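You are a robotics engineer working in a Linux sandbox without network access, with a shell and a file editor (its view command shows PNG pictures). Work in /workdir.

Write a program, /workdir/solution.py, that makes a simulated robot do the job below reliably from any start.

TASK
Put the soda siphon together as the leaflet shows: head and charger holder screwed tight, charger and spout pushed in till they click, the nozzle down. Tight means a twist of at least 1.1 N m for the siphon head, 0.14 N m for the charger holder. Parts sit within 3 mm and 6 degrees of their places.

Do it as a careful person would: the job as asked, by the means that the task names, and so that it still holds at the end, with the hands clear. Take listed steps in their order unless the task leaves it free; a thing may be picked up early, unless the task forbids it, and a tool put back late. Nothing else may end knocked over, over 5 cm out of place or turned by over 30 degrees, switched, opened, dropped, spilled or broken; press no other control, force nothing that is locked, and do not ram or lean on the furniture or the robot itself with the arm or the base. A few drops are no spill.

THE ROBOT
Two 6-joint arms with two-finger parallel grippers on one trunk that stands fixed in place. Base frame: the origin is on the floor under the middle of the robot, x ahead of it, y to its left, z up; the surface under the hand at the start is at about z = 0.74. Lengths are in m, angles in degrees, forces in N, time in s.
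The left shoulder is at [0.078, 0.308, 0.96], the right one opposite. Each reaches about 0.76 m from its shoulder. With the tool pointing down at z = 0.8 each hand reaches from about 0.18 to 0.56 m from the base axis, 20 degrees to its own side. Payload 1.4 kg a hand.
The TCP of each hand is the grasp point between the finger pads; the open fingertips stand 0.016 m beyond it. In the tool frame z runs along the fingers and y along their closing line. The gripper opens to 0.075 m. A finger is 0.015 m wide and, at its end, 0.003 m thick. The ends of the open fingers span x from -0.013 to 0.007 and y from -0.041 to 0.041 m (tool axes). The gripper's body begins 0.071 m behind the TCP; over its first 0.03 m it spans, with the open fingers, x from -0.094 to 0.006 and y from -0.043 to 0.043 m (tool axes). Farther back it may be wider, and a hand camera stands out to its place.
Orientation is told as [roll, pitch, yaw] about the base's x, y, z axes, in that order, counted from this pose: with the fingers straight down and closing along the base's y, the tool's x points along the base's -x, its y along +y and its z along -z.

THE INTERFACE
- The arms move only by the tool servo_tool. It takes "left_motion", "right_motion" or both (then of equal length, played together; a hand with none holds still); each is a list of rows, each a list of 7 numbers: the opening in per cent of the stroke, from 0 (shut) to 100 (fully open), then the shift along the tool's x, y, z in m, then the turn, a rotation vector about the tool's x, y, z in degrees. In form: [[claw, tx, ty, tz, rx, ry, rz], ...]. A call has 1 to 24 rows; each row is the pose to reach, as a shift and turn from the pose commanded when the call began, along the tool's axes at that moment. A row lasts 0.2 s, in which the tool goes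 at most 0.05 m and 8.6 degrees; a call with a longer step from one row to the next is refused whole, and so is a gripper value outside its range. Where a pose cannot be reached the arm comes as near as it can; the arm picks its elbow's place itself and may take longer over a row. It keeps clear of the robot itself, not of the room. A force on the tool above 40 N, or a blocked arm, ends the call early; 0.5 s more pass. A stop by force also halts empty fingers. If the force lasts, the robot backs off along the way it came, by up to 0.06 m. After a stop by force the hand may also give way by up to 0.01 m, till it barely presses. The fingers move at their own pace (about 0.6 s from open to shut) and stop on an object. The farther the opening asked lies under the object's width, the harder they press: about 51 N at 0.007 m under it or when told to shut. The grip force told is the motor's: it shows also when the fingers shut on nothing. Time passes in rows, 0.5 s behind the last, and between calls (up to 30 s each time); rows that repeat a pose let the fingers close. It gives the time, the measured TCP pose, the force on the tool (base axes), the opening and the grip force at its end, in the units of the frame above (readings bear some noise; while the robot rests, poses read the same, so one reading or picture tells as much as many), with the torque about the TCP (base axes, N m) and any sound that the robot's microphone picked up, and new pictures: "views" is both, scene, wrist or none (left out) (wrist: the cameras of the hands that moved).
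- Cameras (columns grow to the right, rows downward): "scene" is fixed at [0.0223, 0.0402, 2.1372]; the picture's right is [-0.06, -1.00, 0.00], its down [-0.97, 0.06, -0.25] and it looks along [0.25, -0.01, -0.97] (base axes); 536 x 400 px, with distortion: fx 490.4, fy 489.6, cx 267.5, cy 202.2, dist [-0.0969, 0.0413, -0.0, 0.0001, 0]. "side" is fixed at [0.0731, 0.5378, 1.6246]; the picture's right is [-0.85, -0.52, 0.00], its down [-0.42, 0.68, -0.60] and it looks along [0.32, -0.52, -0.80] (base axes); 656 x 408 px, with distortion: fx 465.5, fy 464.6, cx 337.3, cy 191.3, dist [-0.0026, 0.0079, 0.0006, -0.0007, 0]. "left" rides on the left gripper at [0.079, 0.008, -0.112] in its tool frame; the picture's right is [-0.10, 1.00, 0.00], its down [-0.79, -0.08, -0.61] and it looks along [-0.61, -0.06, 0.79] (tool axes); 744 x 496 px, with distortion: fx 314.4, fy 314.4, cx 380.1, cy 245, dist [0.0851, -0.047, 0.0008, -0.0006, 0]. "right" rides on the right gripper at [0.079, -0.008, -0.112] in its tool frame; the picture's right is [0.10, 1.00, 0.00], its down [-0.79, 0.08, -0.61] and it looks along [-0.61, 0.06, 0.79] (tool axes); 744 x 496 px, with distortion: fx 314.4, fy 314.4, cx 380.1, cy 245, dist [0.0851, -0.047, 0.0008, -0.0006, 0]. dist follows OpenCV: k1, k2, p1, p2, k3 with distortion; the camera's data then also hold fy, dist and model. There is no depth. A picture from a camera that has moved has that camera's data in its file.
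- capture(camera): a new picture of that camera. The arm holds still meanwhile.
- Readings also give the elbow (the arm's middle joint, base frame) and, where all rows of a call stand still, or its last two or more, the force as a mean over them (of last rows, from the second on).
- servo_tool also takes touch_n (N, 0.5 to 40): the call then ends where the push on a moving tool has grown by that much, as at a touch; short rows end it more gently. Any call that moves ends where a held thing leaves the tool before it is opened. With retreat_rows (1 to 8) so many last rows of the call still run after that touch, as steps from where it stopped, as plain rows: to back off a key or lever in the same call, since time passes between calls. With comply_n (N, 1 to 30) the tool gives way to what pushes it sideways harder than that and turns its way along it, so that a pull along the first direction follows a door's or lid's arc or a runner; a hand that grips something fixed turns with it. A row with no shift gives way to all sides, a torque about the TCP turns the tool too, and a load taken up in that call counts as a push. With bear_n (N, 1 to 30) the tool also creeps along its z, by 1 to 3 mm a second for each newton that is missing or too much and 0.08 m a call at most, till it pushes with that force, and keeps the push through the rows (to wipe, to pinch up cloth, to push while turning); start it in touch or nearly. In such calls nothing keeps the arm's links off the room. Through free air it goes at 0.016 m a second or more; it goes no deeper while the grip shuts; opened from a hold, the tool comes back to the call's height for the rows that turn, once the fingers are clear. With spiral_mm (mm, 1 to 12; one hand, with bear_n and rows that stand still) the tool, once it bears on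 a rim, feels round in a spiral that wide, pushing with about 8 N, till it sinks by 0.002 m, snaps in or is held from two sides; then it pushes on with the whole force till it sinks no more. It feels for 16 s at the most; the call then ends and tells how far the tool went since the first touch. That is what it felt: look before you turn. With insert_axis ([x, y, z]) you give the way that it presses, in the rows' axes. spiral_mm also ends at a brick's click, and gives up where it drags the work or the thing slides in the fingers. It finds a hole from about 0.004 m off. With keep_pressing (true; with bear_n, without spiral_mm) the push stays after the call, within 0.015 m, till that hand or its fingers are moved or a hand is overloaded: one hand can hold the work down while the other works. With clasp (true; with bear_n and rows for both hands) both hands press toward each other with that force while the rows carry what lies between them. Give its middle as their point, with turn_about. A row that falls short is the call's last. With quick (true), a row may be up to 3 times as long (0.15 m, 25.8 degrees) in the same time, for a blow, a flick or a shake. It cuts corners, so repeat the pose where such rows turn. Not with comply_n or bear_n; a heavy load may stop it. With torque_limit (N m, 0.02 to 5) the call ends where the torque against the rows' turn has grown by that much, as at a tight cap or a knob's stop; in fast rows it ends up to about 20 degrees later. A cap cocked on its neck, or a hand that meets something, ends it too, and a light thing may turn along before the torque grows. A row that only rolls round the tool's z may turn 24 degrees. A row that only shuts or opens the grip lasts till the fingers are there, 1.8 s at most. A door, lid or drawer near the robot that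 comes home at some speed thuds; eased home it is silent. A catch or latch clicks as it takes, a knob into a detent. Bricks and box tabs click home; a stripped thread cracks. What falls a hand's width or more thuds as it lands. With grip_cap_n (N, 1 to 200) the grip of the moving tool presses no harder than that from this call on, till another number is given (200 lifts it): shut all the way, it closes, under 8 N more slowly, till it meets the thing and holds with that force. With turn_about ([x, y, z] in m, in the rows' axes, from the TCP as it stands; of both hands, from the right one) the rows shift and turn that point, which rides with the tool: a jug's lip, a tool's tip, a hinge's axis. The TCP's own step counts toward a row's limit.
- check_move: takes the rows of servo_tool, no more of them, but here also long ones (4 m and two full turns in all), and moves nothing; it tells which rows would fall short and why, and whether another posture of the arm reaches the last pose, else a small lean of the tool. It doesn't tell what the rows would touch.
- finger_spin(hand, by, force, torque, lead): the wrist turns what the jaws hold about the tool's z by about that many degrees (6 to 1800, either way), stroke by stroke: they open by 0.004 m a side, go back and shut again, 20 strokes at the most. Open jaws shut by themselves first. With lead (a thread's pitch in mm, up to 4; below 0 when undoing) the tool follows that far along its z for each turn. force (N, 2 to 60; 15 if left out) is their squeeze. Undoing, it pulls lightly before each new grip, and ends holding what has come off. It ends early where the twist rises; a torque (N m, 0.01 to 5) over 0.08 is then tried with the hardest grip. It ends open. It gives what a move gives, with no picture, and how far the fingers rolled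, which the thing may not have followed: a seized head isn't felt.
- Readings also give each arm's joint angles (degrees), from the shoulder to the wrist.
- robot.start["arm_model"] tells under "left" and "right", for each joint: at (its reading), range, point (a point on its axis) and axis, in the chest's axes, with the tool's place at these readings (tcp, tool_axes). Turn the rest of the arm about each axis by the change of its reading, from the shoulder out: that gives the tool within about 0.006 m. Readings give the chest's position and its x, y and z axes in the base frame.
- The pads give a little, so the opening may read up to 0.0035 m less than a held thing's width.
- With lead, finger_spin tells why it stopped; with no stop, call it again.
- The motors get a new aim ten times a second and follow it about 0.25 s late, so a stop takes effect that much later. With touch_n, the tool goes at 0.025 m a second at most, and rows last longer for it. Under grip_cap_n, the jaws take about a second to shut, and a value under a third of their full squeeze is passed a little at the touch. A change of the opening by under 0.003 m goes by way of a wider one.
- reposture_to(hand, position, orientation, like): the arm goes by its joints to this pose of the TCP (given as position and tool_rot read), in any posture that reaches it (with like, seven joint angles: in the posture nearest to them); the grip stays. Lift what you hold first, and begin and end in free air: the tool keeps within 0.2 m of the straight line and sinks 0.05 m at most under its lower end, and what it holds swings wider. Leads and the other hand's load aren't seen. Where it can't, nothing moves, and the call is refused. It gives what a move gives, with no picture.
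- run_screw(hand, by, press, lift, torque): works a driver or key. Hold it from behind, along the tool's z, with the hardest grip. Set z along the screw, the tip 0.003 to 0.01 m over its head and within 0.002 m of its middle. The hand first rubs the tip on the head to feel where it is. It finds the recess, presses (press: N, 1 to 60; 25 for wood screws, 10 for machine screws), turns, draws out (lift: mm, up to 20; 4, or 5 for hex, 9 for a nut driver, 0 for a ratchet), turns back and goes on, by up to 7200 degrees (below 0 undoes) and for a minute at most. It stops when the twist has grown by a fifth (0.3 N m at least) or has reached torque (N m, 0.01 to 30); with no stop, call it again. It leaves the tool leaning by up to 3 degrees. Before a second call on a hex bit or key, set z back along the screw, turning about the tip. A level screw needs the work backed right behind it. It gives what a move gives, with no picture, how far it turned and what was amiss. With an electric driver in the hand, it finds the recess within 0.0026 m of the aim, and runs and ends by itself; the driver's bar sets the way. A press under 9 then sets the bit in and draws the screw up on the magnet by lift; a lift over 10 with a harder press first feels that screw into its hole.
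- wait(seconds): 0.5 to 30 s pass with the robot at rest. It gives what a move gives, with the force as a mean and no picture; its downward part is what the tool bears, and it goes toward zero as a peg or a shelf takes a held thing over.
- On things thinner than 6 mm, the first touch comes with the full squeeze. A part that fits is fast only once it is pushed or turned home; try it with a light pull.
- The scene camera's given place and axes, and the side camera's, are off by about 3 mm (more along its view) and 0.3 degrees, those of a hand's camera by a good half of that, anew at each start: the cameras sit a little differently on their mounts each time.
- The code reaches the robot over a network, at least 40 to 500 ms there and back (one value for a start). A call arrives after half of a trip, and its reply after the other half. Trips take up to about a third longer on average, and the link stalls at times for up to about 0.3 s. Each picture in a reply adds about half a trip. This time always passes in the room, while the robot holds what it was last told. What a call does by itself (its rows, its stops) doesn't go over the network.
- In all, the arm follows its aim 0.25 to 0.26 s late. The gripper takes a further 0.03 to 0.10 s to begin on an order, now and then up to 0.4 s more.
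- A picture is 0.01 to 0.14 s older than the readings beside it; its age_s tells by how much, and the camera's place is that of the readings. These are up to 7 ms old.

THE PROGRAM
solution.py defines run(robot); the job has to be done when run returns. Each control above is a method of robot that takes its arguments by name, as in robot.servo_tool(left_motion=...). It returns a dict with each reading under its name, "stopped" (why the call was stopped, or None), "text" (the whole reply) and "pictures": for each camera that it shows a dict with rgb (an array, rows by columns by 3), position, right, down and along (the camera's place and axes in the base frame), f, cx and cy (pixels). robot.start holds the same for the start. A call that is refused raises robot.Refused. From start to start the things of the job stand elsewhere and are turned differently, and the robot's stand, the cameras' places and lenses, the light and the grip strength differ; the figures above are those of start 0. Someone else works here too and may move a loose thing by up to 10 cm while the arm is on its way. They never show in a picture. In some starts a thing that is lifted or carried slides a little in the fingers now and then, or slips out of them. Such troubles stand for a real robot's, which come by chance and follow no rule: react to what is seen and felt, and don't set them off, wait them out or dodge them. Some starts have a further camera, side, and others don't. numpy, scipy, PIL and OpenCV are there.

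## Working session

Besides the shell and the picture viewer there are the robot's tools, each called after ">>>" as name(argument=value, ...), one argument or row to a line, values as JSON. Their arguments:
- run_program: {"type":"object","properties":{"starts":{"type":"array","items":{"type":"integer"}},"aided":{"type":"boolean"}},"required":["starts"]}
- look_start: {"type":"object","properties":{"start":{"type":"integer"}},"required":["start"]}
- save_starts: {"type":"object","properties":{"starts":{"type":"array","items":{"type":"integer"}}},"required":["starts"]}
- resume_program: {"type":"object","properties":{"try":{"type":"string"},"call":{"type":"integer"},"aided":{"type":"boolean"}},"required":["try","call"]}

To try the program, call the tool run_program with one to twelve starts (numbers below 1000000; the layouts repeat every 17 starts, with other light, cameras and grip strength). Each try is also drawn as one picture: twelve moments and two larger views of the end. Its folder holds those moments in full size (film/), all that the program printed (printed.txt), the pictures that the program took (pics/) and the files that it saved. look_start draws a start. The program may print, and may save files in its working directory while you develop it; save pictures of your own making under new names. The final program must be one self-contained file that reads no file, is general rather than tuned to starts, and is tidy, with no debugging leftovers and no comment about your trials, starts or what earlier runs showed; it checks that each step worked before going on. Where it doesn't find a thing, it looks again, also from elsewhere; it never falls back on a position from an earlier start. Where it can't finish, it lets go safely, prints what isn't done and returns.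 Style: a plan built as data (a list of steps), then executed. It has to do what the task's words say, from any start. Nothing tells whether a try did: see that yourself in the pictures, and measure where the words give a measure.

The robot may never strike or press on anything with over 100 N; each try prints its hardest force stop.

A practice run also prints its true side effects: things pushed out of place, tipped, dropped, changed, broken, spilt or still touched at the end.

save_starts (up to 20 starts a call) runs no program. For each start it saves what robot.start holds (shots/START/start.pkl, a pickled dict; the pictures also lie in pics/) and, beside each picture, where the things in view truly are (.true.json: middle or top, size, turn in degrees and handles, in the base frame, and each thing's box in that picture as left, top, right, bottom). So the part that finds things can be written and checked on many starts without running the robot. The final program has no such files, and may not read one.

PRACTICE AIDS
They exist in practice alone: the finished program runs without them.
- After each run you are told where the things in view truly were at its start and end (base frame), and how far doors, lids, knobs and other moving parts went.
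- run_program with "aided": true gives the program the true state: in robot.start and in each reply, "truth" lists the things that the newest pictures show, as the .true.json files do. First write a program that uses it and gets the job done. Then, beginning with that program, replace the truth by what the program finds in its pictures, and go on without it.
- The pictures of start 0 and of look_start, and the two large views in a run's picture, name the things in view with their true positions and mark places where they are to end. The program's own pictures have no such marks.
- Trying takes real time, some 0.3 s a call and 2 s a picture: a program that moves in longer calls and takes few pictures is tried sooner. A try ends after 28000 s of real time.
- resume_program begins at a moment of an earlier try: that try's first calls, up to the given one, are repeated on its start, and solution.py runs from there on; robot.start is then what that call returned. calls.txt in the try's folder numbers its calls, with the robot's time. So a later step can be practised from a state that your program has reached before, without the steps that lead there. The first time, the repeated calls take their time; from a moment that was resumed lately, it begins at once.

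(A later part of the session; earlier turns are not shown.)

```bash
cd /workdir; cat src/b_shapes.py; sed -n 1,110p src/i_plan.py; cat t60.py
```

```text
SURFACES = ("none", "hand", "black", "black top", "red", "chrome", "white", "white top", "blue",
            "orange", "gold", "gold top", "wood", "hole", "paper")


def rod(a, b, radius, surface):
    length = norm(np.subtract(b, a))
    return Lathe([(0, 0, ""), (radius, 0, surface), (radius, length, surface), (0, length, surface)],
                 a, np.subtract(b, a))


SHAPES = {
    "foot": Shape(Lathe([(0, 0, ""), (44.9, 0, "black"), (44.9, 4.8, "black"), (35.5, 21.8, "black"),
                         (32.5, 21.8, "black top"), (32.5, 5, "black"), (0, 5, "black top")])),
    "bottle": Shape(Lathe([(0, 0, ""), (26.5, 0, "red"), (29.8, 4, "red"), (29.8, 117, "red"), (28.4, 121.4, "red"),
                           (17.6, 142.7, "red"), (17.6, 165, "chrome"), (14.3, 165, "red"), (14.3, 140, "chrome"),
                           (0, 140, "chrome")])),
    "sleeve": Shape(Lathe([(9.2, 0, ""), (12, 0, "white"), (13.6, 4, "white"), (13.6, 50, "white"), (17.6, 50, "white"),
                           (17.6, 56, "white"), (10.7, 56, "white top"), (9.2, 54, "white top"), (9.2, 0, "white")])),
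    "tube": Shape(Lathe([(0, 0, ""), (4, 0, "blue"), (4, 138.5, "blue"), (9, 144.3, "blue"), (9, 150, "blue"),
                         (14.8, 150, "blue"), (14.8, 155, "blue"), (5.3, 155, "blue"), (5.3, 169, "blue"),
                         (4, 171, "blue"), (2.8, 171, "blue"), (0, 171, "hole")])),
    "gasket": Shape(Lathe([(6.2, 0, ""), (16, 0, "orange"), (16, 6.5, "orange"), (6.2, 6.5, "orange"),
                           (6.2, 0, "orange")])),
    "head": Shape(Lathe([(0, 0, ""), (24, 0, "chrome"), (24, 3, "chrome"), (24.8, 3, "black"), (24.8, 19.8, "black"),
                         (24, 19.8, "black"), (24.5, 22.7, "chrome"), (18, 32, "chrome"),
                         (18, 51, "chrome"), (12, 57.2, "chrome"), (0, 57.2, "chrome")]),
                  Lathe([(0, 10, ""), (9.3, 10, "chrome"), (9.3, 32.3, "chrome"), (5, 32.3, "chrome"), (5, 20, "hole"),
                         (0, 20, "hole")], (0, 0, 45), -Y),
                  Lathe([(0, 27, ""), (13.1, 27, "chrome"), (13.1, 42.2, "chrome"), (10.1, 42.2, "chrome"), (10.1, 53, "gold"),
                         (8.8, 54.4, "gold top"), (6, 54.4, "gold top"), (6, 44, "gold"), (0, 44, "gold")], (52, 0, 0)),
                  rod((0, 3, 58), (0, 23, 63.8), 4.1, "black"), rod((0, 23, 63.8), (0, 41, 49), 4.1, "black"),
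                  rod((0, 40.4, 51), (0, 47, 21), 4.1, "black"),
                  blanks=[Hull(box((12, 40), (-5, 5), (31, 41)), "chrome")]),
    "spout": Shape(Lathe([(0, -28, ""), (8.1, -28, "black"), (8.1, 0, "black"), (4.6, 0, "black"), (4.6, 10.2, "black"),
                          (3.7, 12, "black"), (0, 12, "black")], axis=X),
                   Lathe([(0, -26.5, ""), (2.7, -25.5, "black"), (4, -5, "black"), (7.3, -5, "black"), (7.3, 5, "black"),
                          (5.1, 7, "black"), (0, 7, "black")], (-35.7, 0, 0))),
    "charger": Shape(Lathe([(0, 0, ""), (4, 0, "gold"), (4, 8.7, "gold"), (8.9, 21, "gold"), (8.9, 57, "gold"),
                            (6.9, 62.5, "gold"), (0, 65.5, "gold")])),
    "holder": Shape(Lathe([(0, 0, ""), (14.2, 0, "black"), (14.2, 34.5, "black"), (15.1, 37, "black"),
                           (15.1, 61.5, "black"), (10.9, 72, "black"), (0, 73, "black")])),
    "block": Shape(Hull(box((-75, 75), (-35, 35), (0, 40)), "wood")),
    "leaflet": Shape(blanks=[Hull(box((0, 170), (-212, 212), (0,)) + box((165,), (-212, 212), (255,)), "paper")]),
}

FINGER = ([(5.5, 0, 16), (-6, 0, 16), (5.5, 2.3, 16), (-6, 2.3, 16), (-11, 0, 8), (5, 0, -8), (5, 8.3, -8),
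           (-22, 0, -8), (-22, 4, -8)],
          [(5, 0, -8), (5, 8.3, -8), (-22, 0, -8), (-22, 4, -8), (5, 24.5, -50), (5, 3, -50), (-58, 0, -50),
           (-58, 10, -50)],
          box((5, -94), (2, 25.5), (-50, -68)))


def hand_shape(side, width):
    """The gripper in its tool frame at this opening."""
    half, flip = width / 2 / MM, 1 if side == "right" else -1
    fingers = [[Hull([(x, sign * (half + y), z) for x, y, z in corners], "hand") for corners in FINGER]
               for sign in (-1, 1)]
    slide = Hull(box((4, -40), (-flip * (half + 25), flip * (36 - half)), (-59, -70)), "hand")
    body = Hull(box((2, -94), (-45, 43), (-69, -101)), "hand")
    wrist = Lathe([(0, -170, ""), (31, -170, "hand"), (31, -90, "hand"), (0, -90, "hand")], (-44, 0, 0))
    return Shape(*fingers[0][:2], *fingers[1][:2], blanks=(fingers[0][2], fingers[1][2], slide, body, wrist))



# ---------------------------------------------------------------- the parts, and where to take them

@dataclasses.dataclass(frozen=True)
class Grip:
    """The middle between the fingers' contacts, the width there and how far the fingertips
    reach past it, in mm; the leans of the tool that suit it, in degrees; and whether the part fits its base so held."""
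    at: tuple
    width: float
    bite: float
    tilts: tuple
    cost: float = 0.0
    slants: tuple = (0,)
    yaws: tuple = (0,)
    flips: tuple = (0, 180)
    fits: bool = True

    def grasps(self):
        """The tool's poses in the part's axes. A shallow bite is taken with the fingers' leading corner."""
        R = tool_turns(self.tilts, [0], self.flips)
        corner = max(5.5 - self.bite, 0) * np.clip(-4 * R[:, 2, 0], -1, 1)
        frames = pose(np.array(self.at) * MM, turn(Z, self.yaws) @ turn(X, self.slants))[:, None]
        return (frames @ pose(R=R) @ pose((np.outer(-corner, X) + (self.bite - 16) * Z) * MM)).reshape(-1, 4, 4)

    def opening(self):
        return min(STROKE, (self.width + 20) * MM)

    def middle(self):
        return (16 - self.bite) * MM * Z


@dataclasses.dataclass(frozen=True)
class Part:
    """How a part is held and how it goes on its base. It enters along its own axis `way`, over `entry` mm,
    with `play` mm to spare at the mouth, and is let go `over` mm short of its seat; below 0 it is pressed.
    It passes further `rims` so many mm short of its seat. The helping hand has the grip `hold` on the siphon.
    While the part stands, the fingers may come as `near` to some things as given in mm."""
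    grips: tuple
    base: str = None
    seat: np.ndarray = None
    entry: float = 0.0
    play: float = 0.0
    over: float = 0.0
    way: tuple = (0, 0, -1)
    rims: tuple = ()
    round: bool = True
    snaps: bool = False
    hold: Grip = None
    near: dict = dataclasses.field(default_factory=dict)

    def seats(self):
        return self.seat @ (SPINS if self.way[2] else SPINS[:1])


@dataclasses.dataclass(frozen=True)
class Thread:
    """How a part is screwed on: it sinks by `pitch` mm a turn and `travel` mm in all. From a twist of `snug` N m on
    it is turned in steps of `step` degrees toward a twist of `aim`; `enough` makes it tight."""
    grip: Grip
    hold: Grip
    pitch: float
    travel: float
    snug: float
    enough: float
    aim: float
    step: float


def seat(x, y, z, yaw=0):
    return pose(np.array([x, y, z]) * MM, turn(Z, yaw))


def spins(degrees):
    return pose(R=turn(Z, degrees))


WORKER, HELPER = "right", "left"
BODY = Grip((0, 0, 95), 59.6, 17, (76, 80), flips=(180,))
COLLAR = Grip((0, 0, 163), 49.6, 16, (72, 76, 80), flips=(180,))
PARTS = {
    "foot": Part((Grip((0, 35.6, 16), 8.5, 4.5, (0, 15, 30), slants=(14,)),)),
    "bottle": Part((Grip((0, 0, 154), 35.2, 10, (0, 10, 20, 30, 45)), Grip((0, 0, 85), 59.6, 14, (45, 60, 75, 90), 3)),
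                   "foot", seat(0, 0, 5), 17, 2.5, -3),
    "sleeve": Part((Grip((0, 0, 53), 35.2, 5, (0, 10, 20, 30, 45, 60, 75)),
                    Grip((0, 0, 16), 27.2, 6, (90, 115, 130, 145), 3)),
                   "bottle", seat(0, 0, 115), 50, 2.3, 4),
    "tube": Part((Grip((0, 0, 152.5), 29.6, 5, (30, 40, 50, 60, 70, 80, 95)), Grip((0, 0, 112), 8, 6, (60, 85, 110, 125))),
                 "sleeve", seat(0, 0, -94), 150, 5, 9),
    "gasket": Part((Grip((0, 0, 3.6), 32, 2.2, (0, 10, 20, 30)), Grip((0, 0, 3.6), 32, 3, (45, 60), 3)),
                   "tube", seat(0, 0, 155), 16, 2.2, 0.5),
    "head": Part((Grip((0, 0, 46.5), 36, 4, (0, 10, -10, 20, -20, 30, -30), yaws=(90,)),
                  Grip((0, 0, 12), 49.6, 7, (45, 60, 75, 90, 110, 135), 9, yaws=tuple(range(0, 360, 15)))),
                 "bottle", seat(0, 0, 162), 22, 1.8, -1, rims=(9,), round=False),
    "spout": Part((Grip((-17, 0, 0), 16.2, 5, (0, 10, 20, 30, 45)), Grip((-22, 0, 0), 16.2, 5, (0, -7, -14, -21, -30), 1),
                   Grip((-15.5, 0, 0), 55, 3, tuple(range(-180, 180, 12)), 3, yaws=(90,), fits=False),
                   Grip((-14, 0, 0), 16.2, 5, (-40, -20, 0, 20, 40), 5, slants=(120, 180, 240))),
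                  "head", seat(0, -32.3, 45, 90), 12, 1.3, 0, (1, 0, 0), round=False, snaps=True, hold=COLLAR,
                  near={"block": 0.5}),
    "charger": Part((Grip((0, 0, 42), 17.8, 14, (0, 10, 20, 30, 45)), Grip((0, 0, 45), 17.8, 5, (30, 45, 60, 75, 90), 2)),
                    "head", seat(52, 0, 45), 10, 2, 0, snaps=True, hold=COLLAR),
    "holder": Part((Grip((0, 0, 48), 30.2, 13, (0, 10, 20, 30, 45)), Grip((0, 0, 48), 30.2, 8, (30, 45, 60, 75, 90), 2)),
                   "head", seat(52, 0, 47.3), 63, 2.5, -1, rims=(7,), hold=COLLAR),
}
THREADS = {
    "head": Thread(Grip((0, 0, 46.5), 36, 4, (10, 5, 15, 20), yaws=(90,), flips=(0,)), BODY, 3, 8.6, 0.3, 1.3, 1.5, 4),
    "holder": Thread(Grip((0, 0, 50), 30.2, 10, (10, 15, 20, 25), flips=(0,)), COLLAR, 2, 5.5, 0.1, 0.25, 0.38, 3),
}
SPINS = spins(np.arange(0, 360, 15))
STAND_OFF = 0.055
from lib import *
import sys
name=sys.argv[1]
for a in sys.argv[2:]:
    d,n=a.split(':'); b0,w,grey,side,pic,jpg=pload(f'runs/{d}/v{int(n):03d}.pkl'); pic['rgb']=cv2.imdecode(jpg,1); line=a
    for k in range(2):
        b=b0.copy(); e=Eyes(b,w,grey); v=e.view(side,pic); sup={}; e.note=lambda view,m:sup.__setitem__(m.name,m.support)
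        t=time.time(); e.track_fingers(v); r=e.track_all(v,[name]); T=b.pose(name)
        line+=f" | {r[name]} {sup.get(name,0):.2f} up {np.round(T[2,:3],2)} c {np.round(apply(T,SHAPES[name].centre)*1000)} {time.time()-t:.0f}s"
    print(line,flush=True)
```

```bash
cd /workdir; cat src/f_find.py
```

```text
# ---------------------------------------------------------------- finding the things

BENCH = ((0.13, 0.64), (-0.58, 0.48))
IN_BLOCK = pose(R=turn(Z, [0, 180])) @ pose(np.array([50.2, 18, 47]) * MM, turn(Z, 90))
# name: its colour, the middle of that colour in the thing (mm), half its width (mm), turns to try (degrees)
MARKS = {
    "bottle": ("red", (0, 0, 70), 30, [0]),
    "gasket": ("orange", (0, 0, 4), 14, [0]),
    "foot": ("black", (0, 0, 10), 40, [0]),
    "block": ("wood", (0, 0, 28), 45, range(0, 180, 20)),
    "tube": ("blue", (0, 0, 148), 11, range(0, 360, 15)),
    "sleeve": ("white top", (0, 0, 56), 17, [0]),
    "holder": ("black", (0, 0, 40), 16, [0]),
    "charger": ("gold", (0, 0, 38), 10, [0]),
    "head": ("gold", (52, 0, 50), 9, range(0, 360, 20)),
    "spout": ("black", (-18, 0, 0), 10, range(0, 360, 20)),
}
FALLEN_MARKS = {"sleeve": ("white top", (0, 0, 28), 17, [0]), "head": ("black", (0, 0, 11), 16, [0])}
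ENOUGH = {"bottle": 0.4, "gasket": 0.4, "foot": 0.35, "block": 0.35, "tube": 0.3, "sleeve": 0.35, "holder": 0.4,
          "charger": 0.35, "head": 0.3, "spout": 0.3, "left": 0.3, "right": 0.3}
MOVED = (spread((12, 12, 0.1), (0.1, 0.1, 12)), spread((2, 2, 5), (5, 5, 15)), spread((5, 1, 5), (4, 10, 4)))
TUMBLED = spread((6, 6, 3), 7)
CHANCE = np.random.default_rng(0)


@dataclasses.dataclass(frozen=True)
class Rest:
    """A way to rest on the table or the block: the thing's height in mm, its turn from upright in degrees,
    by how many mm and degrees these may be off, and the cost of putting it down so."""
    height: float = 0.0
    lean: tuple = (0, 0, 0)
    mm: float = 0.1
    degrees: float = 0.1
    fallen: bool = False
    cost: float = 0.0

    def pose(self):
        return pose(self.height * MM * Z, rot_exp(np.radians(self.lean)))


def fallen(height, *lean):
    return Rest(height, lean, 0.7, 1, True, 3)


RESTS = {name: [Rest()] for name in MARKS} | {
    "bottle": [Rest(), fallen(29.8, 0, 90, 0)],
    "sleeve": [Rest(), fallen(13.2, 0, 85, 0), fallen(56, 0, 180, 0)],
    "tube": [Rest(4, (0, 86, 0), 0.7, 0.5), Rest(8, (0, 21, 0), 5, 6)],
    "head": [Rest(), fallen(23, 72, 25, 0), fallen(28, -27, -99, 0)] + [Rest(height, lean, 1, 2, True) for height, *lean in (
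        (60.2, 151, 65, 0), (28, 27, -99, 0), (47.4, -86, 53, 0), (18.6, -41, 32, 0), (64.2, -117, 71, 0),
        (13, 9, 33, 0), (13, -9, 33, 0), (16.6, 32, 32, 0), (47.5, 34, -129, 0))],
    "holder": [Rest(), fallen(15.1, 0, 90, 0)],
    "charger": [Rest(cost=8), fallen(8.9, 0, 90, 0)],
    "gasket": [Rest(), Rest(16, (0, 90, 0), 1, 2, True)],
    "spout": [fallen(8.1, 78, 0, 0), fallen(8.1, -78, 0, 0)] + [Rest(7, (roll, 0, 0), 0.8, 2, True, 6) for roll in (120, -120)]
    + [Rest(height, (roll, 0, 0), 1, 3, True) for height, roll in ((7, 180), (47, 0), (48, 78), (48, -78), (47, 180))],
}


def patches_of(view, camera, scene, colour, height, size, count):
    """Places at this height over the table where the picture shows an unexplained patch of a colour."""
    cell = 3 * MM
    grid = np.stack(np.meshgrid(*(np.arange(*span, cell) for span in BENCH), [height]), -1)[:, :, 0]
    seen = apply(inverse(camera), grid)
    uv = view.lens.pixels(seen)
    level = sample(view.colour(colour), uv) * view.lens.inside(uv)
    lit = level > 0.1
    depth, surface, _ = cast(scene, unit(seen[lit]))
    level[lit] *= (depth > norm(seen[lit]) - 15 * MM) & (np.array(PALETTE)[surface] != colour)
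    scale = size * MM / cell
    level = cv2.morphologyEx(level, cv2.MORPH_CLOSE, np.ones((2 * int(min(scale, 5)) + 1,) * 2))
    blob = cv2.GaussianBlur(level, (0, 0), 0.6 * scale) - 0.9 * cv2.GaussianBlur(level, (0, 0), 1.8 * scale)
    peaks = (blob >= cv2.dilate(blob, np.ones((2 * int(scale) + 1,) * 2))) & (blob > 0.1)
    return grid[peaks][np.argsort(-blob[peaks])[:count]]


class Eyes:
    """Keeps the belief in step with the hand cameras' pictures."""

    def __init__(self, belief, widths, grey):
        self.belief, self.widths, self.grey = belief, widths, grey
        self.mishaps, self.misses = False, collections.Counter()

    def view(self, side, picture):
        return View(side, picture, self.grey[side])

    def learn_grey(self, side, shots):
        """The table's colour in this camera: the middle of the brighter half of the table's middle."""
        grid = np.stack(np.meshgrid(np.linspace(0.2, 0.46, 40), np.linspace(-0.3, 0.2, 60), [TABLE]), -1).reshape(-1, 3)
        colours = []
        for camera, picture in shots:
            lens = Lens(picture)
            uv = lens.pixels(apply(inverse(camera), grid))
            u, v = uv[lens.inside(uv) & (uv[:, 1] < 200)].astype(int).T
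            colours.append(picture["rgb"][v, u])
        colours = np.vstack(colours).astype(float) + 1
        shade = colours / colours.mean(1, keepdims=True)
        self.grey[side] = np.median(shade, 0) * np.percentile(colours.mean(1), 60)

    def match(self, view, name, belief=None):
        belief = belief or self.belief
        scene = scenery(belief, self.widths, view.camera)
        shape, _ = scene.pop(name)
        prior, J = belief.relative(name, view.camera)
        glare = 1.0 if name == "tube" and belief.parent[name] in SIDES else 0.0
        match = Match(view, shape, prior, J @ belief.P @ J.T, list(scene.values()), glare)
        match.name, match.J, match.belief = name, J, belief
        return match

    def end_on(self, match):
        """The hand that holds the long tube sees little of how it swings between the fingers."""
        return match.name == "tube" and self.belief.parent["tube"] == match.view.side

    def accept(self, match):
        self.belief.update(match.J, *match.evidence(8 * self.end_on(match)))

    def refit(self, view, name, local, cov):
        """A fit from afar, begun with the thing in this pose on its parent."""
        trial = self.belief.copy()
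        trial.local[name] = local
        trial.loosen(name, cov, origin(inverse(local)) if trial.parent[name] in SIDES else SHAPES[name].centre)
        match = self.match(view, name, trial)
        if match.find() and match.draw():
            match.scan(6)
            match.polish()
        return match

    def refits(self, view, name, widely):
        """Fits for a thing that may have moved on the table, in the fingers or on its base. A fallen one may lean
        on another in any way: it is turned about at random, always from the best fit so far."""
        local, parent, middle = self.belief.local[name], self.belief.parent[name], pose(SHAPES[name].centre)
        turns = (0, -20, 20, -40, 40) if name == "head" and widely and parent not in SIDES else (0,)
        fits = [self.refit(view, name, local @ pose(R=turn(Z, by)), MOVED[bool(parent) + (parent in SIDES)]) for by in turns]
        if widely and parent is None and local[2, 2] < 0.9 and max(fit.support for fit in fits) < ENOUGH[name] + 0.04:
            for degrees in np.linspace(24, 6, 45):
                start = local @ middle @ pose(R=rot_exp(np.radians(degrees) * CHANCE.normal(size=3))) @ inverse(middle)
                fits.append(self.refit(view, name, start, TUMBLED))
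                if fits[-1].support == max(fit.support for fit in fits):
                    local = self.belief.pose(view.camera) @ fits[-1].pose()
        return fits

    def track(self, view, name, widely=False):
        """Refines a known thing. True if it is seen, False if it should show but does not, else None.
        It may also be sought widely."""
        belief, parent = self.belief, self.belief.parent[name]
        match, enough = self.match(view, name), ENOUGH[name] * (0.85 if parent is None else 0.6)
        if not match.find() or match.outline.share < 0.25:
            return None
        plain = match.outline.share > 0.6 and match.blur() < 20
        match.polish()
        support = match.support * (norm(match.z) < 5.5 and match.outline.share > 0.2)
        if support < (0.6 - 0.3 * self.end_on(match) if widely else enough * (plain and parent is None and name in SHAPES)):
            wide = max(self.refits(view, name, widely), key=lambda fit: fit.support)
            if wide.support > max(enough + 0.08, support + 0.1) and wide.outline.share > 0.3 and norm(wide.z) < 4.5:
                belief.P, belief.local, match, support = wide.belief.P, wide.belief.local, wide, wide.support
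        self.note(view, match)
        if support > enough:
            self.accept(match)
            return True
        return False if plain and support < 0.55 * enough else None

    def note(self, view, match):
        pass

    def guesses(self, view, name, belief):
        """For each likely place of a thing: how many pixels it may be off, and the ways that it may rest there."""
        if name == "spout" and "block" in belief.local:
            for hole in IN_BLOCK:
                yield 6, [(hole, spread((1.5, 1.5, 1), (3, 2, 6)), "block")]
        camera, scene = belief.pose(view.camera), list(scenery(belief, self.widths, view.camera).values())
        for rest in (rest for rest in RESTS[name] if self.mishaps or not rest.fallen):
            colour, mark, size, turns = (FALLEN_MARKS if rest.fallen and name in FALLEN_MARKS else MARKS)[name]
            yaws = range(0, 360, 15) if rest.fallen and rest.lean[1] < 180 else turns
            poses = pose(TABLE * Z, turn(Z, yaws)) @ rest.pose()
            marks = apply(poses, np.array(mark) * MM)
            cov = spread((60, 60, rest.mm), (rest.degrees, rest.degrees, np.ptp(yaws) / len(yaws)))
            slack = (0.5 + rest.fallen) * size + 3
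            for place in patches_of(view, camera, scene, colour, marks[0, 2], size, 3):
                yield (int(4 + slack * MM * view.lens.f[0] / norm(place - origin(camera))),
                       [(T, cov, None) for T in shifted(poses, place - marks)])

    def candidates(self, view, name):
        """Fits at the likely places of a thing, best first. Which way round a fallen thing lies shows best in its colour."""
        belief, found = self.belief.copy(), []
        belief.forget(name)
        for reach, ways in list(self.guesses(view, name, belief)):
            trials = []
            for way in ways:
                belief.put(name, *way)
                match = self.match(view, name, belief)
                match.start = way
                if match.draw() and match.outline.share > 0.45:
                    match.scan(reach, bends=len(ways) == 1)
                    trials.append(match)
            trials = sorted(trials, key=lambda m: -m.support)[:3]
            for match, (pixels, bends) in itertools.product(trials, [(5, True), (reach, False)][:1 + self.mishaps]):
                if match.draw():
                    match.scan(pixels, bends)
                match.polish()
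            found += [m for m in trials if m.support > 0 and m.outline.share > 0.45]
        for match in found:
            match.bonus = 2 * match.overlap(MARKS[name][0]) if self.mishaps and name not in FALLEN_MARKS else 0
        return sorted(found, key=lambda m: -m.merit() - m.bonus)

    def adopt(self, match):
        self.belief.put(match.name, *match.start)
        self.accept(match)
        if self.belief.parent[match.name] == "block":
            self.belief.attach(match.name, None)

    def track_all(self, view, sought=()):
        """Refines the known things, the surest to be told first; returns what was told of each."""
        seen = {name: self.track(view, name, name in sought) for name in MARKS if name in self.belief.local}
        for name, verdict in seen.items():
            self.misses[name] = 0 if verdict else self.misses[name] + (verdict is False)
        return seen

    def track_fingers(self, view):
        """The fingers show where the camera sits on its hand."""
        return self.track(view, view.side)


class Shot:
    """A picture with the postures that it was taken in."""

    def __init__(self, eyes, side, picture):
        self.side, self.picture = side, picture
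        self.q, self.heading = dict(eyes.belief.q), dict(eyes.belief.heading)

    def recall(self, eyes):
        for side in SIDES:
            eyes.belief.moved(side, self.q[side])
        eyes.belief.heading = dict(self.heading)
        return self.picture and eyes.view(self.side, self.picture)


def find_leaflet(eyes, shots):
    """Tries all places of the leaning sheet for a border that is white inside and not outside."""
    share, zero = np.linspace(0.02, 0.98, 30), np.zeros(30)
    border = [(np.c_[zero + out, (share - 0.5) * 420], 1) for out in (5, 295)]
    border += [(np.c_[share * 300, zero + y], 1) for y in (-205, 205)]
    border += [(np.c_[zero + out, (share - 0.5) * 420], -1) for out in (-8, 308)]
    border += [(np.c_[share * 300, zero + y], -1) for y in (-218, 218)]
    up, across = np.vstack([b[0] for b in border]).T
    points, signs = np.c_[up * 0.543, across, up * 0.84] * MM, np.repeat([b[1] for b in border], 30)
    x, y, yaw = (a.ravel() for a in np.meshgrid(np.arange(0.46, 0.66, 0.007), np.arange(-0.22, 0.22, 0.008), [-3, 0, 3]))
    poses, score = pose(np.c_[x, y, 0 * x + TABLE], turn(Z, yaw)), 0
    for shot in shots:
        view = shot.recall(eyes)
        uv = view.lens.pixels(apply(inverse(eyes.belief.pose(view.camera)) @ poses, points))
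        white = cv2.GaussianBlur(view.colour("paper"), (0, 0), 1.5)
        score = score + (sample(white, uv) * view.lens.inside(uv)) @ signs
    eyes.belief.put("leaflet", poses[score.argmax()], spread(0, 0))


def inside_table(belief, points):
    """How far points are from the table's edges; the leaflet stands at the middle of its back."""
    x, y = np.moveaxis(points - origin(belief.pose("leaflet")), -1, 0)[:2]
    return np.minimum(np.minimum(x + 0.355, -x), 0.38 - np.abs(y))


def possible(belief, match):
    """Whether a fit puts a thing on the table and not into another. Parts may stand in the block's holes."""
    T, shape = belief.pose(match.view.camera) @ match.pose(), SHAPES[match.name]
    gaps = [SHAPES[other].gap(belief.pose(other), apply(T, shape.filling[:, :3]), shape.filling[:, 3], 0.02).min()
            for other in belief.things() if "block" not in (other, match.name)]
    return inside_table(belief, apply(T, shape.centre) - 0.05 * X) > -0.06 and min(gaps, default=0) > -0.012


def find_in_shots(eyes, shots, name):
    """Adopts the place of a thing that most of the pictures agree on."""
    best, now = None, Shot(eyes, None, None)
    for shot in shots:
        matches = eyes.candidates(shot.recall(eyes), name)
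        for match in [m for m in matches if m.merit() > ENOUGH[name] and possible(eyes.belief, m)][:1]:
            trial = Eyes(eyes.belief.copy(), eyes.widths, eyes.grey)
            trial.adopt(match)
            votes = [trial.track(other.recall(trial), name) for other in shots if other is not shot]
            merit = match.merit() - ENOUGH[name] + 0.1 * votes.count(True) - 0.15 * votes.count(False)
            if merit > 0 and (not best or merit + match.bonus > best[0]):
                best = merit + match.bonus, trial.belief, merit > 0.4 and match.merit() > 0.7
        if best and best[2]:
            break
    if best:
        vars(eyes.belief).update(vars(best[1]))
    now.recall(eyes)
    return bool(best)


def read_survey(eyes, shots):
    """Finds the things, and the arms' errors with them, from pictures of the whole table."""
    belief, now = eyes.belief, Shot(eyes, None, None)
    for side in SIDES:
        eyes.learn_grey(side, [(belief.arm_at(side, s.q[side])[0] @ MOUNTS[side], s.picture)
                               for s in shots if s.side == side])
    for shot in shots:
        view = shot.recall(eyes)
        eyes.track_fingers(view)
        eyes.track_all(view)
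        for name in ("bottle", "gasket", "foot", "block"):
            if name not in belief.local:
                for match in eyes.candidates(view, name)[:1]:
                    if match.support > ENOUGH[name] + 0.15 and match.outline.share > 0.7:
                        eyes.adopt(match)
    belief.P = belief.first_doubt.copy()
    for name in belief.things():
        belief.loosen(name, spread((8, 8, 0.1), (0.1, 0.1, 3)))
    for side in SIDES:
        for name in (side + " offset", side + " base"):
            belief.P[belief.slot[name], belief.slot[name]] *= 0.25
    for shot in shots:
        view = shot.recall(eyes)
        eyes.track_fingers(view)
        eyes.track_all(view)
    find_leaflet(eyes, shots)
    for name in ("bottle", "gasket", "foot", "block", "spout", "tube", "head", "charger", "holder", "sleeve"):
        if name not in belief.local:
            find_in_shots(eyes, shots, name)
    now.recall(eyes)
    eyes.mishaps = True
    eyes.misses.clear()
```

```bash
cd /workdir; grep -n "LOOK\|charger in hand\|PUSH\|^!!\|^== \|TAKE" runs/037_start81/log.txt | awk '/step 10/,/step 11/' | cut -c1-230
```

```text
591:== step 10 fit ['charger'] after call 379 real 1100s cpu 124
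592:   TAKE charger right cost 4.0 grip (0, 0, 42) tilt 20 up 0.3
595: #382 LOOK r charger=True righ+0.67/0 foot+0.65/1 bloc+0.87/2 hold+0.64/2 char+0.62/1
598: #384 LOOK r charger=True righ+0.66/0 bloc+0.88/1 hold+0.62/2 char+0.53/1
606: #389 LOOK r charger=True righ+0.57/1 bloc+0.88/1 hold+0.60/2 char+0.49/2
607:     charger in hand [-19.2  -0.5  40. ] ax [ 23.3   0.7 -52.4] to seat [   8.6 -255.4 -161.6] 4.3deg sd [1.6 1.1 1.4] ERR [ 1.4 -0.3 -0.2] tilt 5/1
610: #392 LOOK r charger=True righ+0.44/1 bloc+0.78/1 hold+0.59/1 char+0.42/0 head+0.44/1 spou+0.73/1
611:     charger in hand [-19.3  -0.2  40. ] ax [ 23.3   0.3 -52.3] to seat [-0.8 -3.5 43.9] 0.6deg sd [0.9 0.8 1.2] ERR [ 1.  -1.5 -1.2] tilt 1/3
614: #394 LOOK l charger=True,bottle=None left+0.35/0 bloc+0.73/0 char+0.52/1 head+0.36/1 spou+0.31/0
615:     charger in hand [-19.   -0.4  40.3] ax [ 22.9   0.5 -52.5] to seat [-0.2  1.3 16.2] 0.4deg sd [0.5 0.6 0.5] ERR [ 1.3 -0.5 -0.8] tilt 0/4
616: #395 LOOK r charger=True,bottle=None righ+0.44/1 bloc+0.80/1 hold+0.56/1 char+0.52/2 head+0.40/1 spou+0.78/1
617:     charger in hand [-30.2   1.7  30.6] ax [ 36.1  -2.  -44.4] to seat [11.4 -7.7 20.5] 15.4deg sd [1.  0.6 1.4] ERR [ 1.9 -6.1  3.3] tilt 16/4
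620: #397 LOOK l charger=True,bottle=None left+0.37/1 char+0.47/2 head+0.35/0 spou+0.34/0
621:     charger in hand [-17.8  -0.8  40. ] ax [ 24.9   1.3 -51.6] to seat [-10.8   8.1  13.8] 13.4deg sd [0.7 0.9 0.7] ERR [-0.5  0.4 -0.1] tilt 13/19
622: #398 LOOK r charger=True,bottle=None righ+0.41/1 hold+0.58/0 char+0.31/2 head+0.42/1 spou+0.76/1
623:     charger in hand [-18.6  -0.9  39.6] ax [ 23.1   1.  -52.4] to seat [-10.8   7.9  13.6] 15.2deg sd [0.5 0.6 0.5] ERR [-0.6 -0.8 -0.7] tilt 15/19
626: #400 LOOK l charger=True,bottle=None left+0.41/1 char+0.51/2 head+0.36/1 spou+0.34/0
627:     charger in hand [-18.3  -0.7  39.9] ax [ 22.7   0.8 -52.6] to seat [-1.   0.6 15.1] 1.2deg sd [0.5 0.6 0.4] ERR [-0.5 -0.1  0. ] tilt 1/4
628: #401 LOOK r charger=True,bottle=None righ+0.44/1 bloc+0.80/1 hold+0.57/1 char+0.51/2 head+0.42/2 spou+0.77/1
629:     charger in hand [-30.5   1.3  31.6] ax [ 35.8  -1.5 -44.7] to seat [11.2 -9.2 17.5] 14.4deg sd [1.5 0.6 1.4] ERR [ 1.2 -6.7  1.5] tilt 15/4
632: #403 LOOK l charger=True,bottle=None left+0.37/1 char+0.50/2 head+0.33/0 spou+0.35/0
633:     charger in hand [-18.   -1.2  39.5] ax [ 24.9   1.1 -51.6] to seat [-11.3   8.5  17.7] 12.9deg sd [0.7 1.  0.7] ERR [-0.1  0.1 -0.2] tilt 13/18
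634: #404 LOOK r charger=True,bottle=None righ+0.37/1 hold+0.61/1 char+0.27/1 head+0.39/1 spou+0.80/0
635:     charger in hand [-18.7  -0.9  39.3] ax [ 23.4   0.9 -52.3] to seat [-11.4   8.4  17.5] 14.5deg sd [0.5 0.6 0.5] ERR [-0.2 -0.9 -0.6] tilt 14/18
638: #406 LOOK l charger=True,bottle=None left+0.40/1 char+0.55/2 head+0.34/0 spou+0.34/0
639:     charger in hand [-18.2  -0.8  39.7] ax [ 22.8   0.8 -52.6] to seat [ 0.1  2.3 13.7] 1.2deg sd [0.5 0.6 0.4] ERR [0.1 0.6 0.6] tilt 1/5
640: #407 LOOK r charger=True,bottle=None righ+0.41/1 bloc+0.79/1 hold+0.61/1 char+0.39/0 head+0.45/1 spou+0.77/1
641:     charger in hand [-18.1  -0.7  39.9] ax [ 22.6   0.7 -52.7] to seat [ 0.4  1.8 13.6] 1.4deg sd [0.4 0.4 0.4] ERR [ 0.1 -1.1  0.5] tilt 1/5
647:   PUSH charger calls 1 miss [0.9 1.9 5.8] to seat [-0.3  2.1  7.8]
648: #412 LOOK l charger=True,bottle=None left+0.33/0 bloc+0.75/1 char+0.44/1 head+0.33/1 spou+0.32/0
649:     charger in hand [-18.2  -1.   39.5] ax [ 22.8   0.9 -52.6] to seat [-0.4  1.4  8.2] 0.6deg sd [0.5 0.6 0.4] ERR [ 0.2 -0.5 -0.9] tilt 0/4
650: #413 LOOK r charger=True,bottle=None righ+0.45/1 bloc+0.77/0 hold+0.57/0 char+0.51/2 head+0.42/1 spou+0.71/1
651:     charger in hand [-29.5   0.2  32. ] ax [ 35.   -0.4 -45.4] to seat [ 9.9 -7.8 10.6] 13.7deg sd [2.3 0.7 1.4] ERR [ 1.3 -6.1  0.6] tilt 14/4
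654: #415 LOOK l charger=True,bottle=None left+0.37/1 bloc+0.74/1 char+0.52/2 head+0.39/1 spou+0.30/0
655:     charger in hand [-15.8  -0.5  39.6] ax [ 24.   -0.1 -52. ] to seat [-14.6   7.6  28.2] 12.5deg sd [0.8 1.1 0.7] ERR [-0.2  2.2  0.3] tilt 12/17
656: #416 LOOK r charger=True,bottle=None righ+0.42/1 hold+0.60/1 char+0.36/2 head+0.43/0 spou+0.85/1
657:     charger in hand [-15.5  -0.   39.6] ax [ 20.7  -0.2 -53.4] to seat [-15.    8.1  28.3] 16.1deg sd [0.5 0.6 0.4] ERR [ 0.1 -0.2 -0.1] tilt 16/17
658:!! TROUBLE after call 416: the charger misses its place < fit insert enter
668: #418 LOOK r charger=True righ+0.48/1 bloc+0.77/1 hold+0.56/1 char+0.42/0 head+0.49/1 spou+0.75/0
669:     charger in hand [-15.1  -0.   39.9] ax [ 20.1  -0.1 -53.7] to seat [ 0.3  0.6 47.4] 0.9deg sd [0.8 0.7 0.8] ERR [ 0.6 -0.5  0.3] tilt 1/1
672: #420 LOOK l charger=True,bottle=None left+0.30/1 bloc+0.72/0 char+0.51/1 head+0.33/1 spou+0.32/0
673:     charger in hand [-15.   -0.2  40.3] ax [ 19.8   0.2 -53.8] to seat [ 1.1  0.9 14.4] 0.4deg sd [0.5 0.6 0.4] ERR [0.2 0.5 0.3] tilt 0/0
674: #421 LOOK r charger=True,bottle=None righ+0.41/1 bloc+0.78/1 hold+0.63/1 char+0.53/1 head+0.46/1 spou+0.76/0
675:     charger in hand [-8.6 -3.1 41.7] ax [ 13.9   3.  -55.5] to seat [-5.7  3.2 15.4] 7.1deg sd [0.5 0.5 1.7] ERR [-1.9  3.   1. ] tilt 7/0
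678: #423 LOOK l charger=True,bottle=None left+0.37/1 bloc+0.73/0 char+0.52/1 head+0.40/1 spou+0.31/0
679:     charger in hand [-16.7  -0.2  40.3] ax [ 21.3   0.2 -53.2] to seat [ 8.  -3.6 16.2] 8.1deg sd [0.8 0.9 0.6] ERR [ 0.  -0.9 -0.2] tilt 8/7
680: #424 LOOK r charger=True,bottle=None righ+0.49/1 bloc+0.78/1 hold+0.60/0 char+0.44/1 head+0.45/1 spou+0.64/1
681:     charger in hand [-16.   -0.3  40.3] ax [ 20.6   0.2 -53.5] to seat [ 7.7 -3.  16.5] 7.5deg sd [0.5 0.6 0.4] ERR [ 0.2 -0.7  0.1] tilt 8/7
684: #426 LOOK l charger=True,bottle=None left+0.36/0 bloc+0.74/0 char+0.54/0 head+0.35/0 spou+0.31/0
685:     charger in hand [-15.9  -0.3  40.3] ax [ 20.5   0.3 -53.5] to seat [-0.5  0.2 15.3] 0.4deg sd [0.4 0.5 0.4] ERR [ 0.3 -0.9 -0.9] tilt 1/1
686: #427 LOOK r charger=True,bottle=None righ+0.48/1 bloc+0.79/1 hold+0.59/0 char+0.54/2 head+0.46/1 spou+0.73/1
687:     charger in hand [-30.4   1.9  30.7] ax [ 36.2  -2.2 -44.3] to seat [12.9 -9.5 19.3] 18.7deg sd [1.4 0.8 1.3] ERR [ 2.3 -6.8  1.5] tilt 19/1
690: #429 LOOK l charger=True,bottle=None left+0.43/1 bloc+0.73/0 char+0.43/2 head+0.34/1 spou+0.30/0
691:     charger in hand [-17.3  -0.2  40. ] ax [ 23.   -0.7 -52.5] to seat [-12.4   9.4  15.6] 15.5deg sd [0.8 0.9 0.7] ERR [ 0.6 -1.1 -0.7] tilt 15/19
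692: #430 LOOK r charger=True,bottle=None righ+0.45/1 hold+0.54/0 char+0.32/1 head+0.46/1 spou+0.79/1
693:     charger in hand [-16.2   0.4  40. ] ax [ 21.1  -0.8 -53.3] to seat [-13.2  10.2  16.2] 17.6deg sd [0.5 0.6 0.5] ERR [ 0.7 -1.  -0.5] tilt 17/19
696: #432 LOOK l charger=True,bottle=None left+0.41/1 bloc+0.73/0 char+0.46/1 head+0.34/1 spou+0.29/0
697:     charger in hand [-16.2   0.3  40.2] ax [ 20.8  -0.6 -53.4] to seat [ 1.2 -0.4 12.9] 0.8deg sd [0.5 0.6 0.4] ERR [-0.   0.3 -0.2] tilt 1/2
698: #433 LOOK r charger=True,bottle=None righ+0.49/1 bloc+0.79/1 hold+0.56/0 char+0.52/1 head+0.49/1 spou+0.74/0
699:     charger in hand [-8.1 -2.3 41.6] ax [ 13.6   2.1 -55.6] to seat [-6.   2.7 14.7] 8.6deg sd [0.5 0.5 1.6] ERR [-1.7  3.2  1.2] tilt 8/2
710:   PUSH charger calls 6 miss [0.3 4.  7.2] to seat [-1.9  3.5  9.3]
711: #441 LOOK l charger=True,bottle=None left+0.40/1 bloc+0.74/1 char+0.45/1 head+0.34/1 spou+0.29/0
712:     charger in hand [-16.9  -0.4  39.7] ax [ 20.2  -0.  -53.6] to seat [ 6.1 -1.1  9. ] 6.8deg sd [0.8 0.9 0.7] ERR [-0.3 -0.9 -0.4] tilt 7/7
713: #442 LOOK r charger=True,bottle=None righ+0.46/1 bloc+0.77/0 hold+0.60/0 char+0.43/2 head+0.45/1 spou+0.68/2
714:     charger in hand [-15.6  -0.1  39.8] ax [ 20.6   0.1 -53.5] to seat [ 5.4 -0.6  9.6] 7.2deg sd [0.6 0.6 0.5] ERR [-0.5  0.2  0.2] tilt 7/7
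717: #444 LOOK l charger=True,bottle=None left+0.35/0 bloc+0.77/0 char+0.55/2 head+0.35/1 spou+0.32/1
718:     charger in hand [-15.7  -0.2  40.1] ax [ 20.5   0.2 -53.5] to seat [-0.8 -0.8 25.2] 0.4deg sd [0.5 0.6 0.4] ERR [ 0.  -0.4  0.1] tilt 1/1
719: #445 LOOK r charger=True,bottle=None righ+0.48/1 bloc+0.78/1 hold+0.54/1 char+0.52/1 head+0.48/1 spou+0.71/1
720:     charger in hand [-6.8 -2.8 42.1] ax [ 12.2   2.5 -55.9] to seat [-9.6  3.2 26.6] 8.9deg sd [0.5 0.5 1.6] ERR [-2.5  3.4  1.1] tilt 9/1
721:!! TROUBLE after call 445: the charger misses its place < fit insert enter
733: #449 LOOK r charger=None righ+0.38/0 bloc+0.78/1 hold+0.59/0 char?0.19/0 head+0.47/1
734:     charger in hand [-6.8 -2.8 42.1] ax [ 12.2   2.5 -55.9] to seat [-1.2 -3.9 42.3] 1.7deg sd [1.8 1.1 1.7] ERR [ 4.2 -0.7  1.2] tilt 2/10
737: #451 LOOK l charger=True,bottle=None left+0.48/1 bloc+0.78/0 char+0.48/5 head+0.33/1 spou+0.27/1
738:     charger in hand [-14.3  -0.4  41.4] ax [ 20.1   0.8 -53.7] to seat [-8.2 -1.1 16.2] 8.0deg sd [0.5 0.7 0.5] ERR [ 0.6 -0.2 -0.3] tilt 8/8
739: #452 LOOK r charger=True,bottle=None righ+0.38/1 bloc+0.80/1 hold+0.60/0 char+0.26/2 head+0.45/1
740:     charger in hand [-14.7  -0.3  40.7] ax [ 19.6   0.3 -53.9] to seat [-8.2 -1.  16.3] 7.6deg sd [0.4 0.5 0.4] ERR [ 0.6  0.2 -0.1] tilt 7/8
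743: #454 LOOK l charger=True,bottle=None left+0.51/1 bloc+0.78/0 char+0.52/1 head+0.31/1 spou+0.25/1
744:     charger in hand [-14.8  -0.2  40.5] ax [ 19.8   0.2 -53.8] to seat [-0.9  0.1 15.8] 0.4deg sd [0.4 0.5 0.4] ERR [ 0.1 -0.1  0.7] tilt 0/0
745: #455 LOOK r charger=True,bottle=None righ+0.38/1 bloc+0.78/1 hold+0.60/0 char+0.28/1 head+0.62/1
746:     charger in hand [-14.9  -0.1  40.5] ax [ 19.8   0.1 -53.8] to seat [-0.6  0.1 15.7] 0.3deg sd [0.3 0.4 0.3] ERR [ 0.3 -0.1  0.6] tilt 0/0
750:   PUSH charger calls 1 miss [ 2.5 -2.7  4. ] to seat [ 3.6 -0.9  6. ]
751: #458 LOOK l charger=True,bottle=None left+0.52/1 bloc+0.77/1 char+0.38/1 head+0.32/1 spou+0.27/1
752:     charger in hand [-16.1   0.   40.1] ax [ 20.8   0.2 -53.4] to seat [ 1.7 -1.4  5.9] 0.5deg sd [0.5 0.6 0.4] ERR [ 0.3 -2.4 -0.2] tilt 1/2
753: #459 LOOK r charger=True,bottle=None righ+0.45/1 bloc+0.79/2 hold+0.61/1 char+0.27/1 head+0.52/3
754:     charger in hand [-15.8   0.3  40.2] ax [ 20.5  -0.2 -53.5] to seat [ 0.9 -0.8  6.3] 0.9deg sd [0.5 0.5 0.4] ERR [-0.1 -1.2  0.2] tilt 1/2
770:== step 11 fit ['holder'] after call 465 real 1331s cpu 141
```

```bash
cd /workdir; python3 -c "
import cv2,numpy as np
ims=[cv2.imread(f'runs/037_start81/v{n}.jpg')[300:800,450:1100] for n in (407,413,445,455)]
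cv2.imwrite('v.png',np.vstack([np.hstack(ims[:2]),np.hstack(ims[2:])]))"
```

```text
(no output)
```

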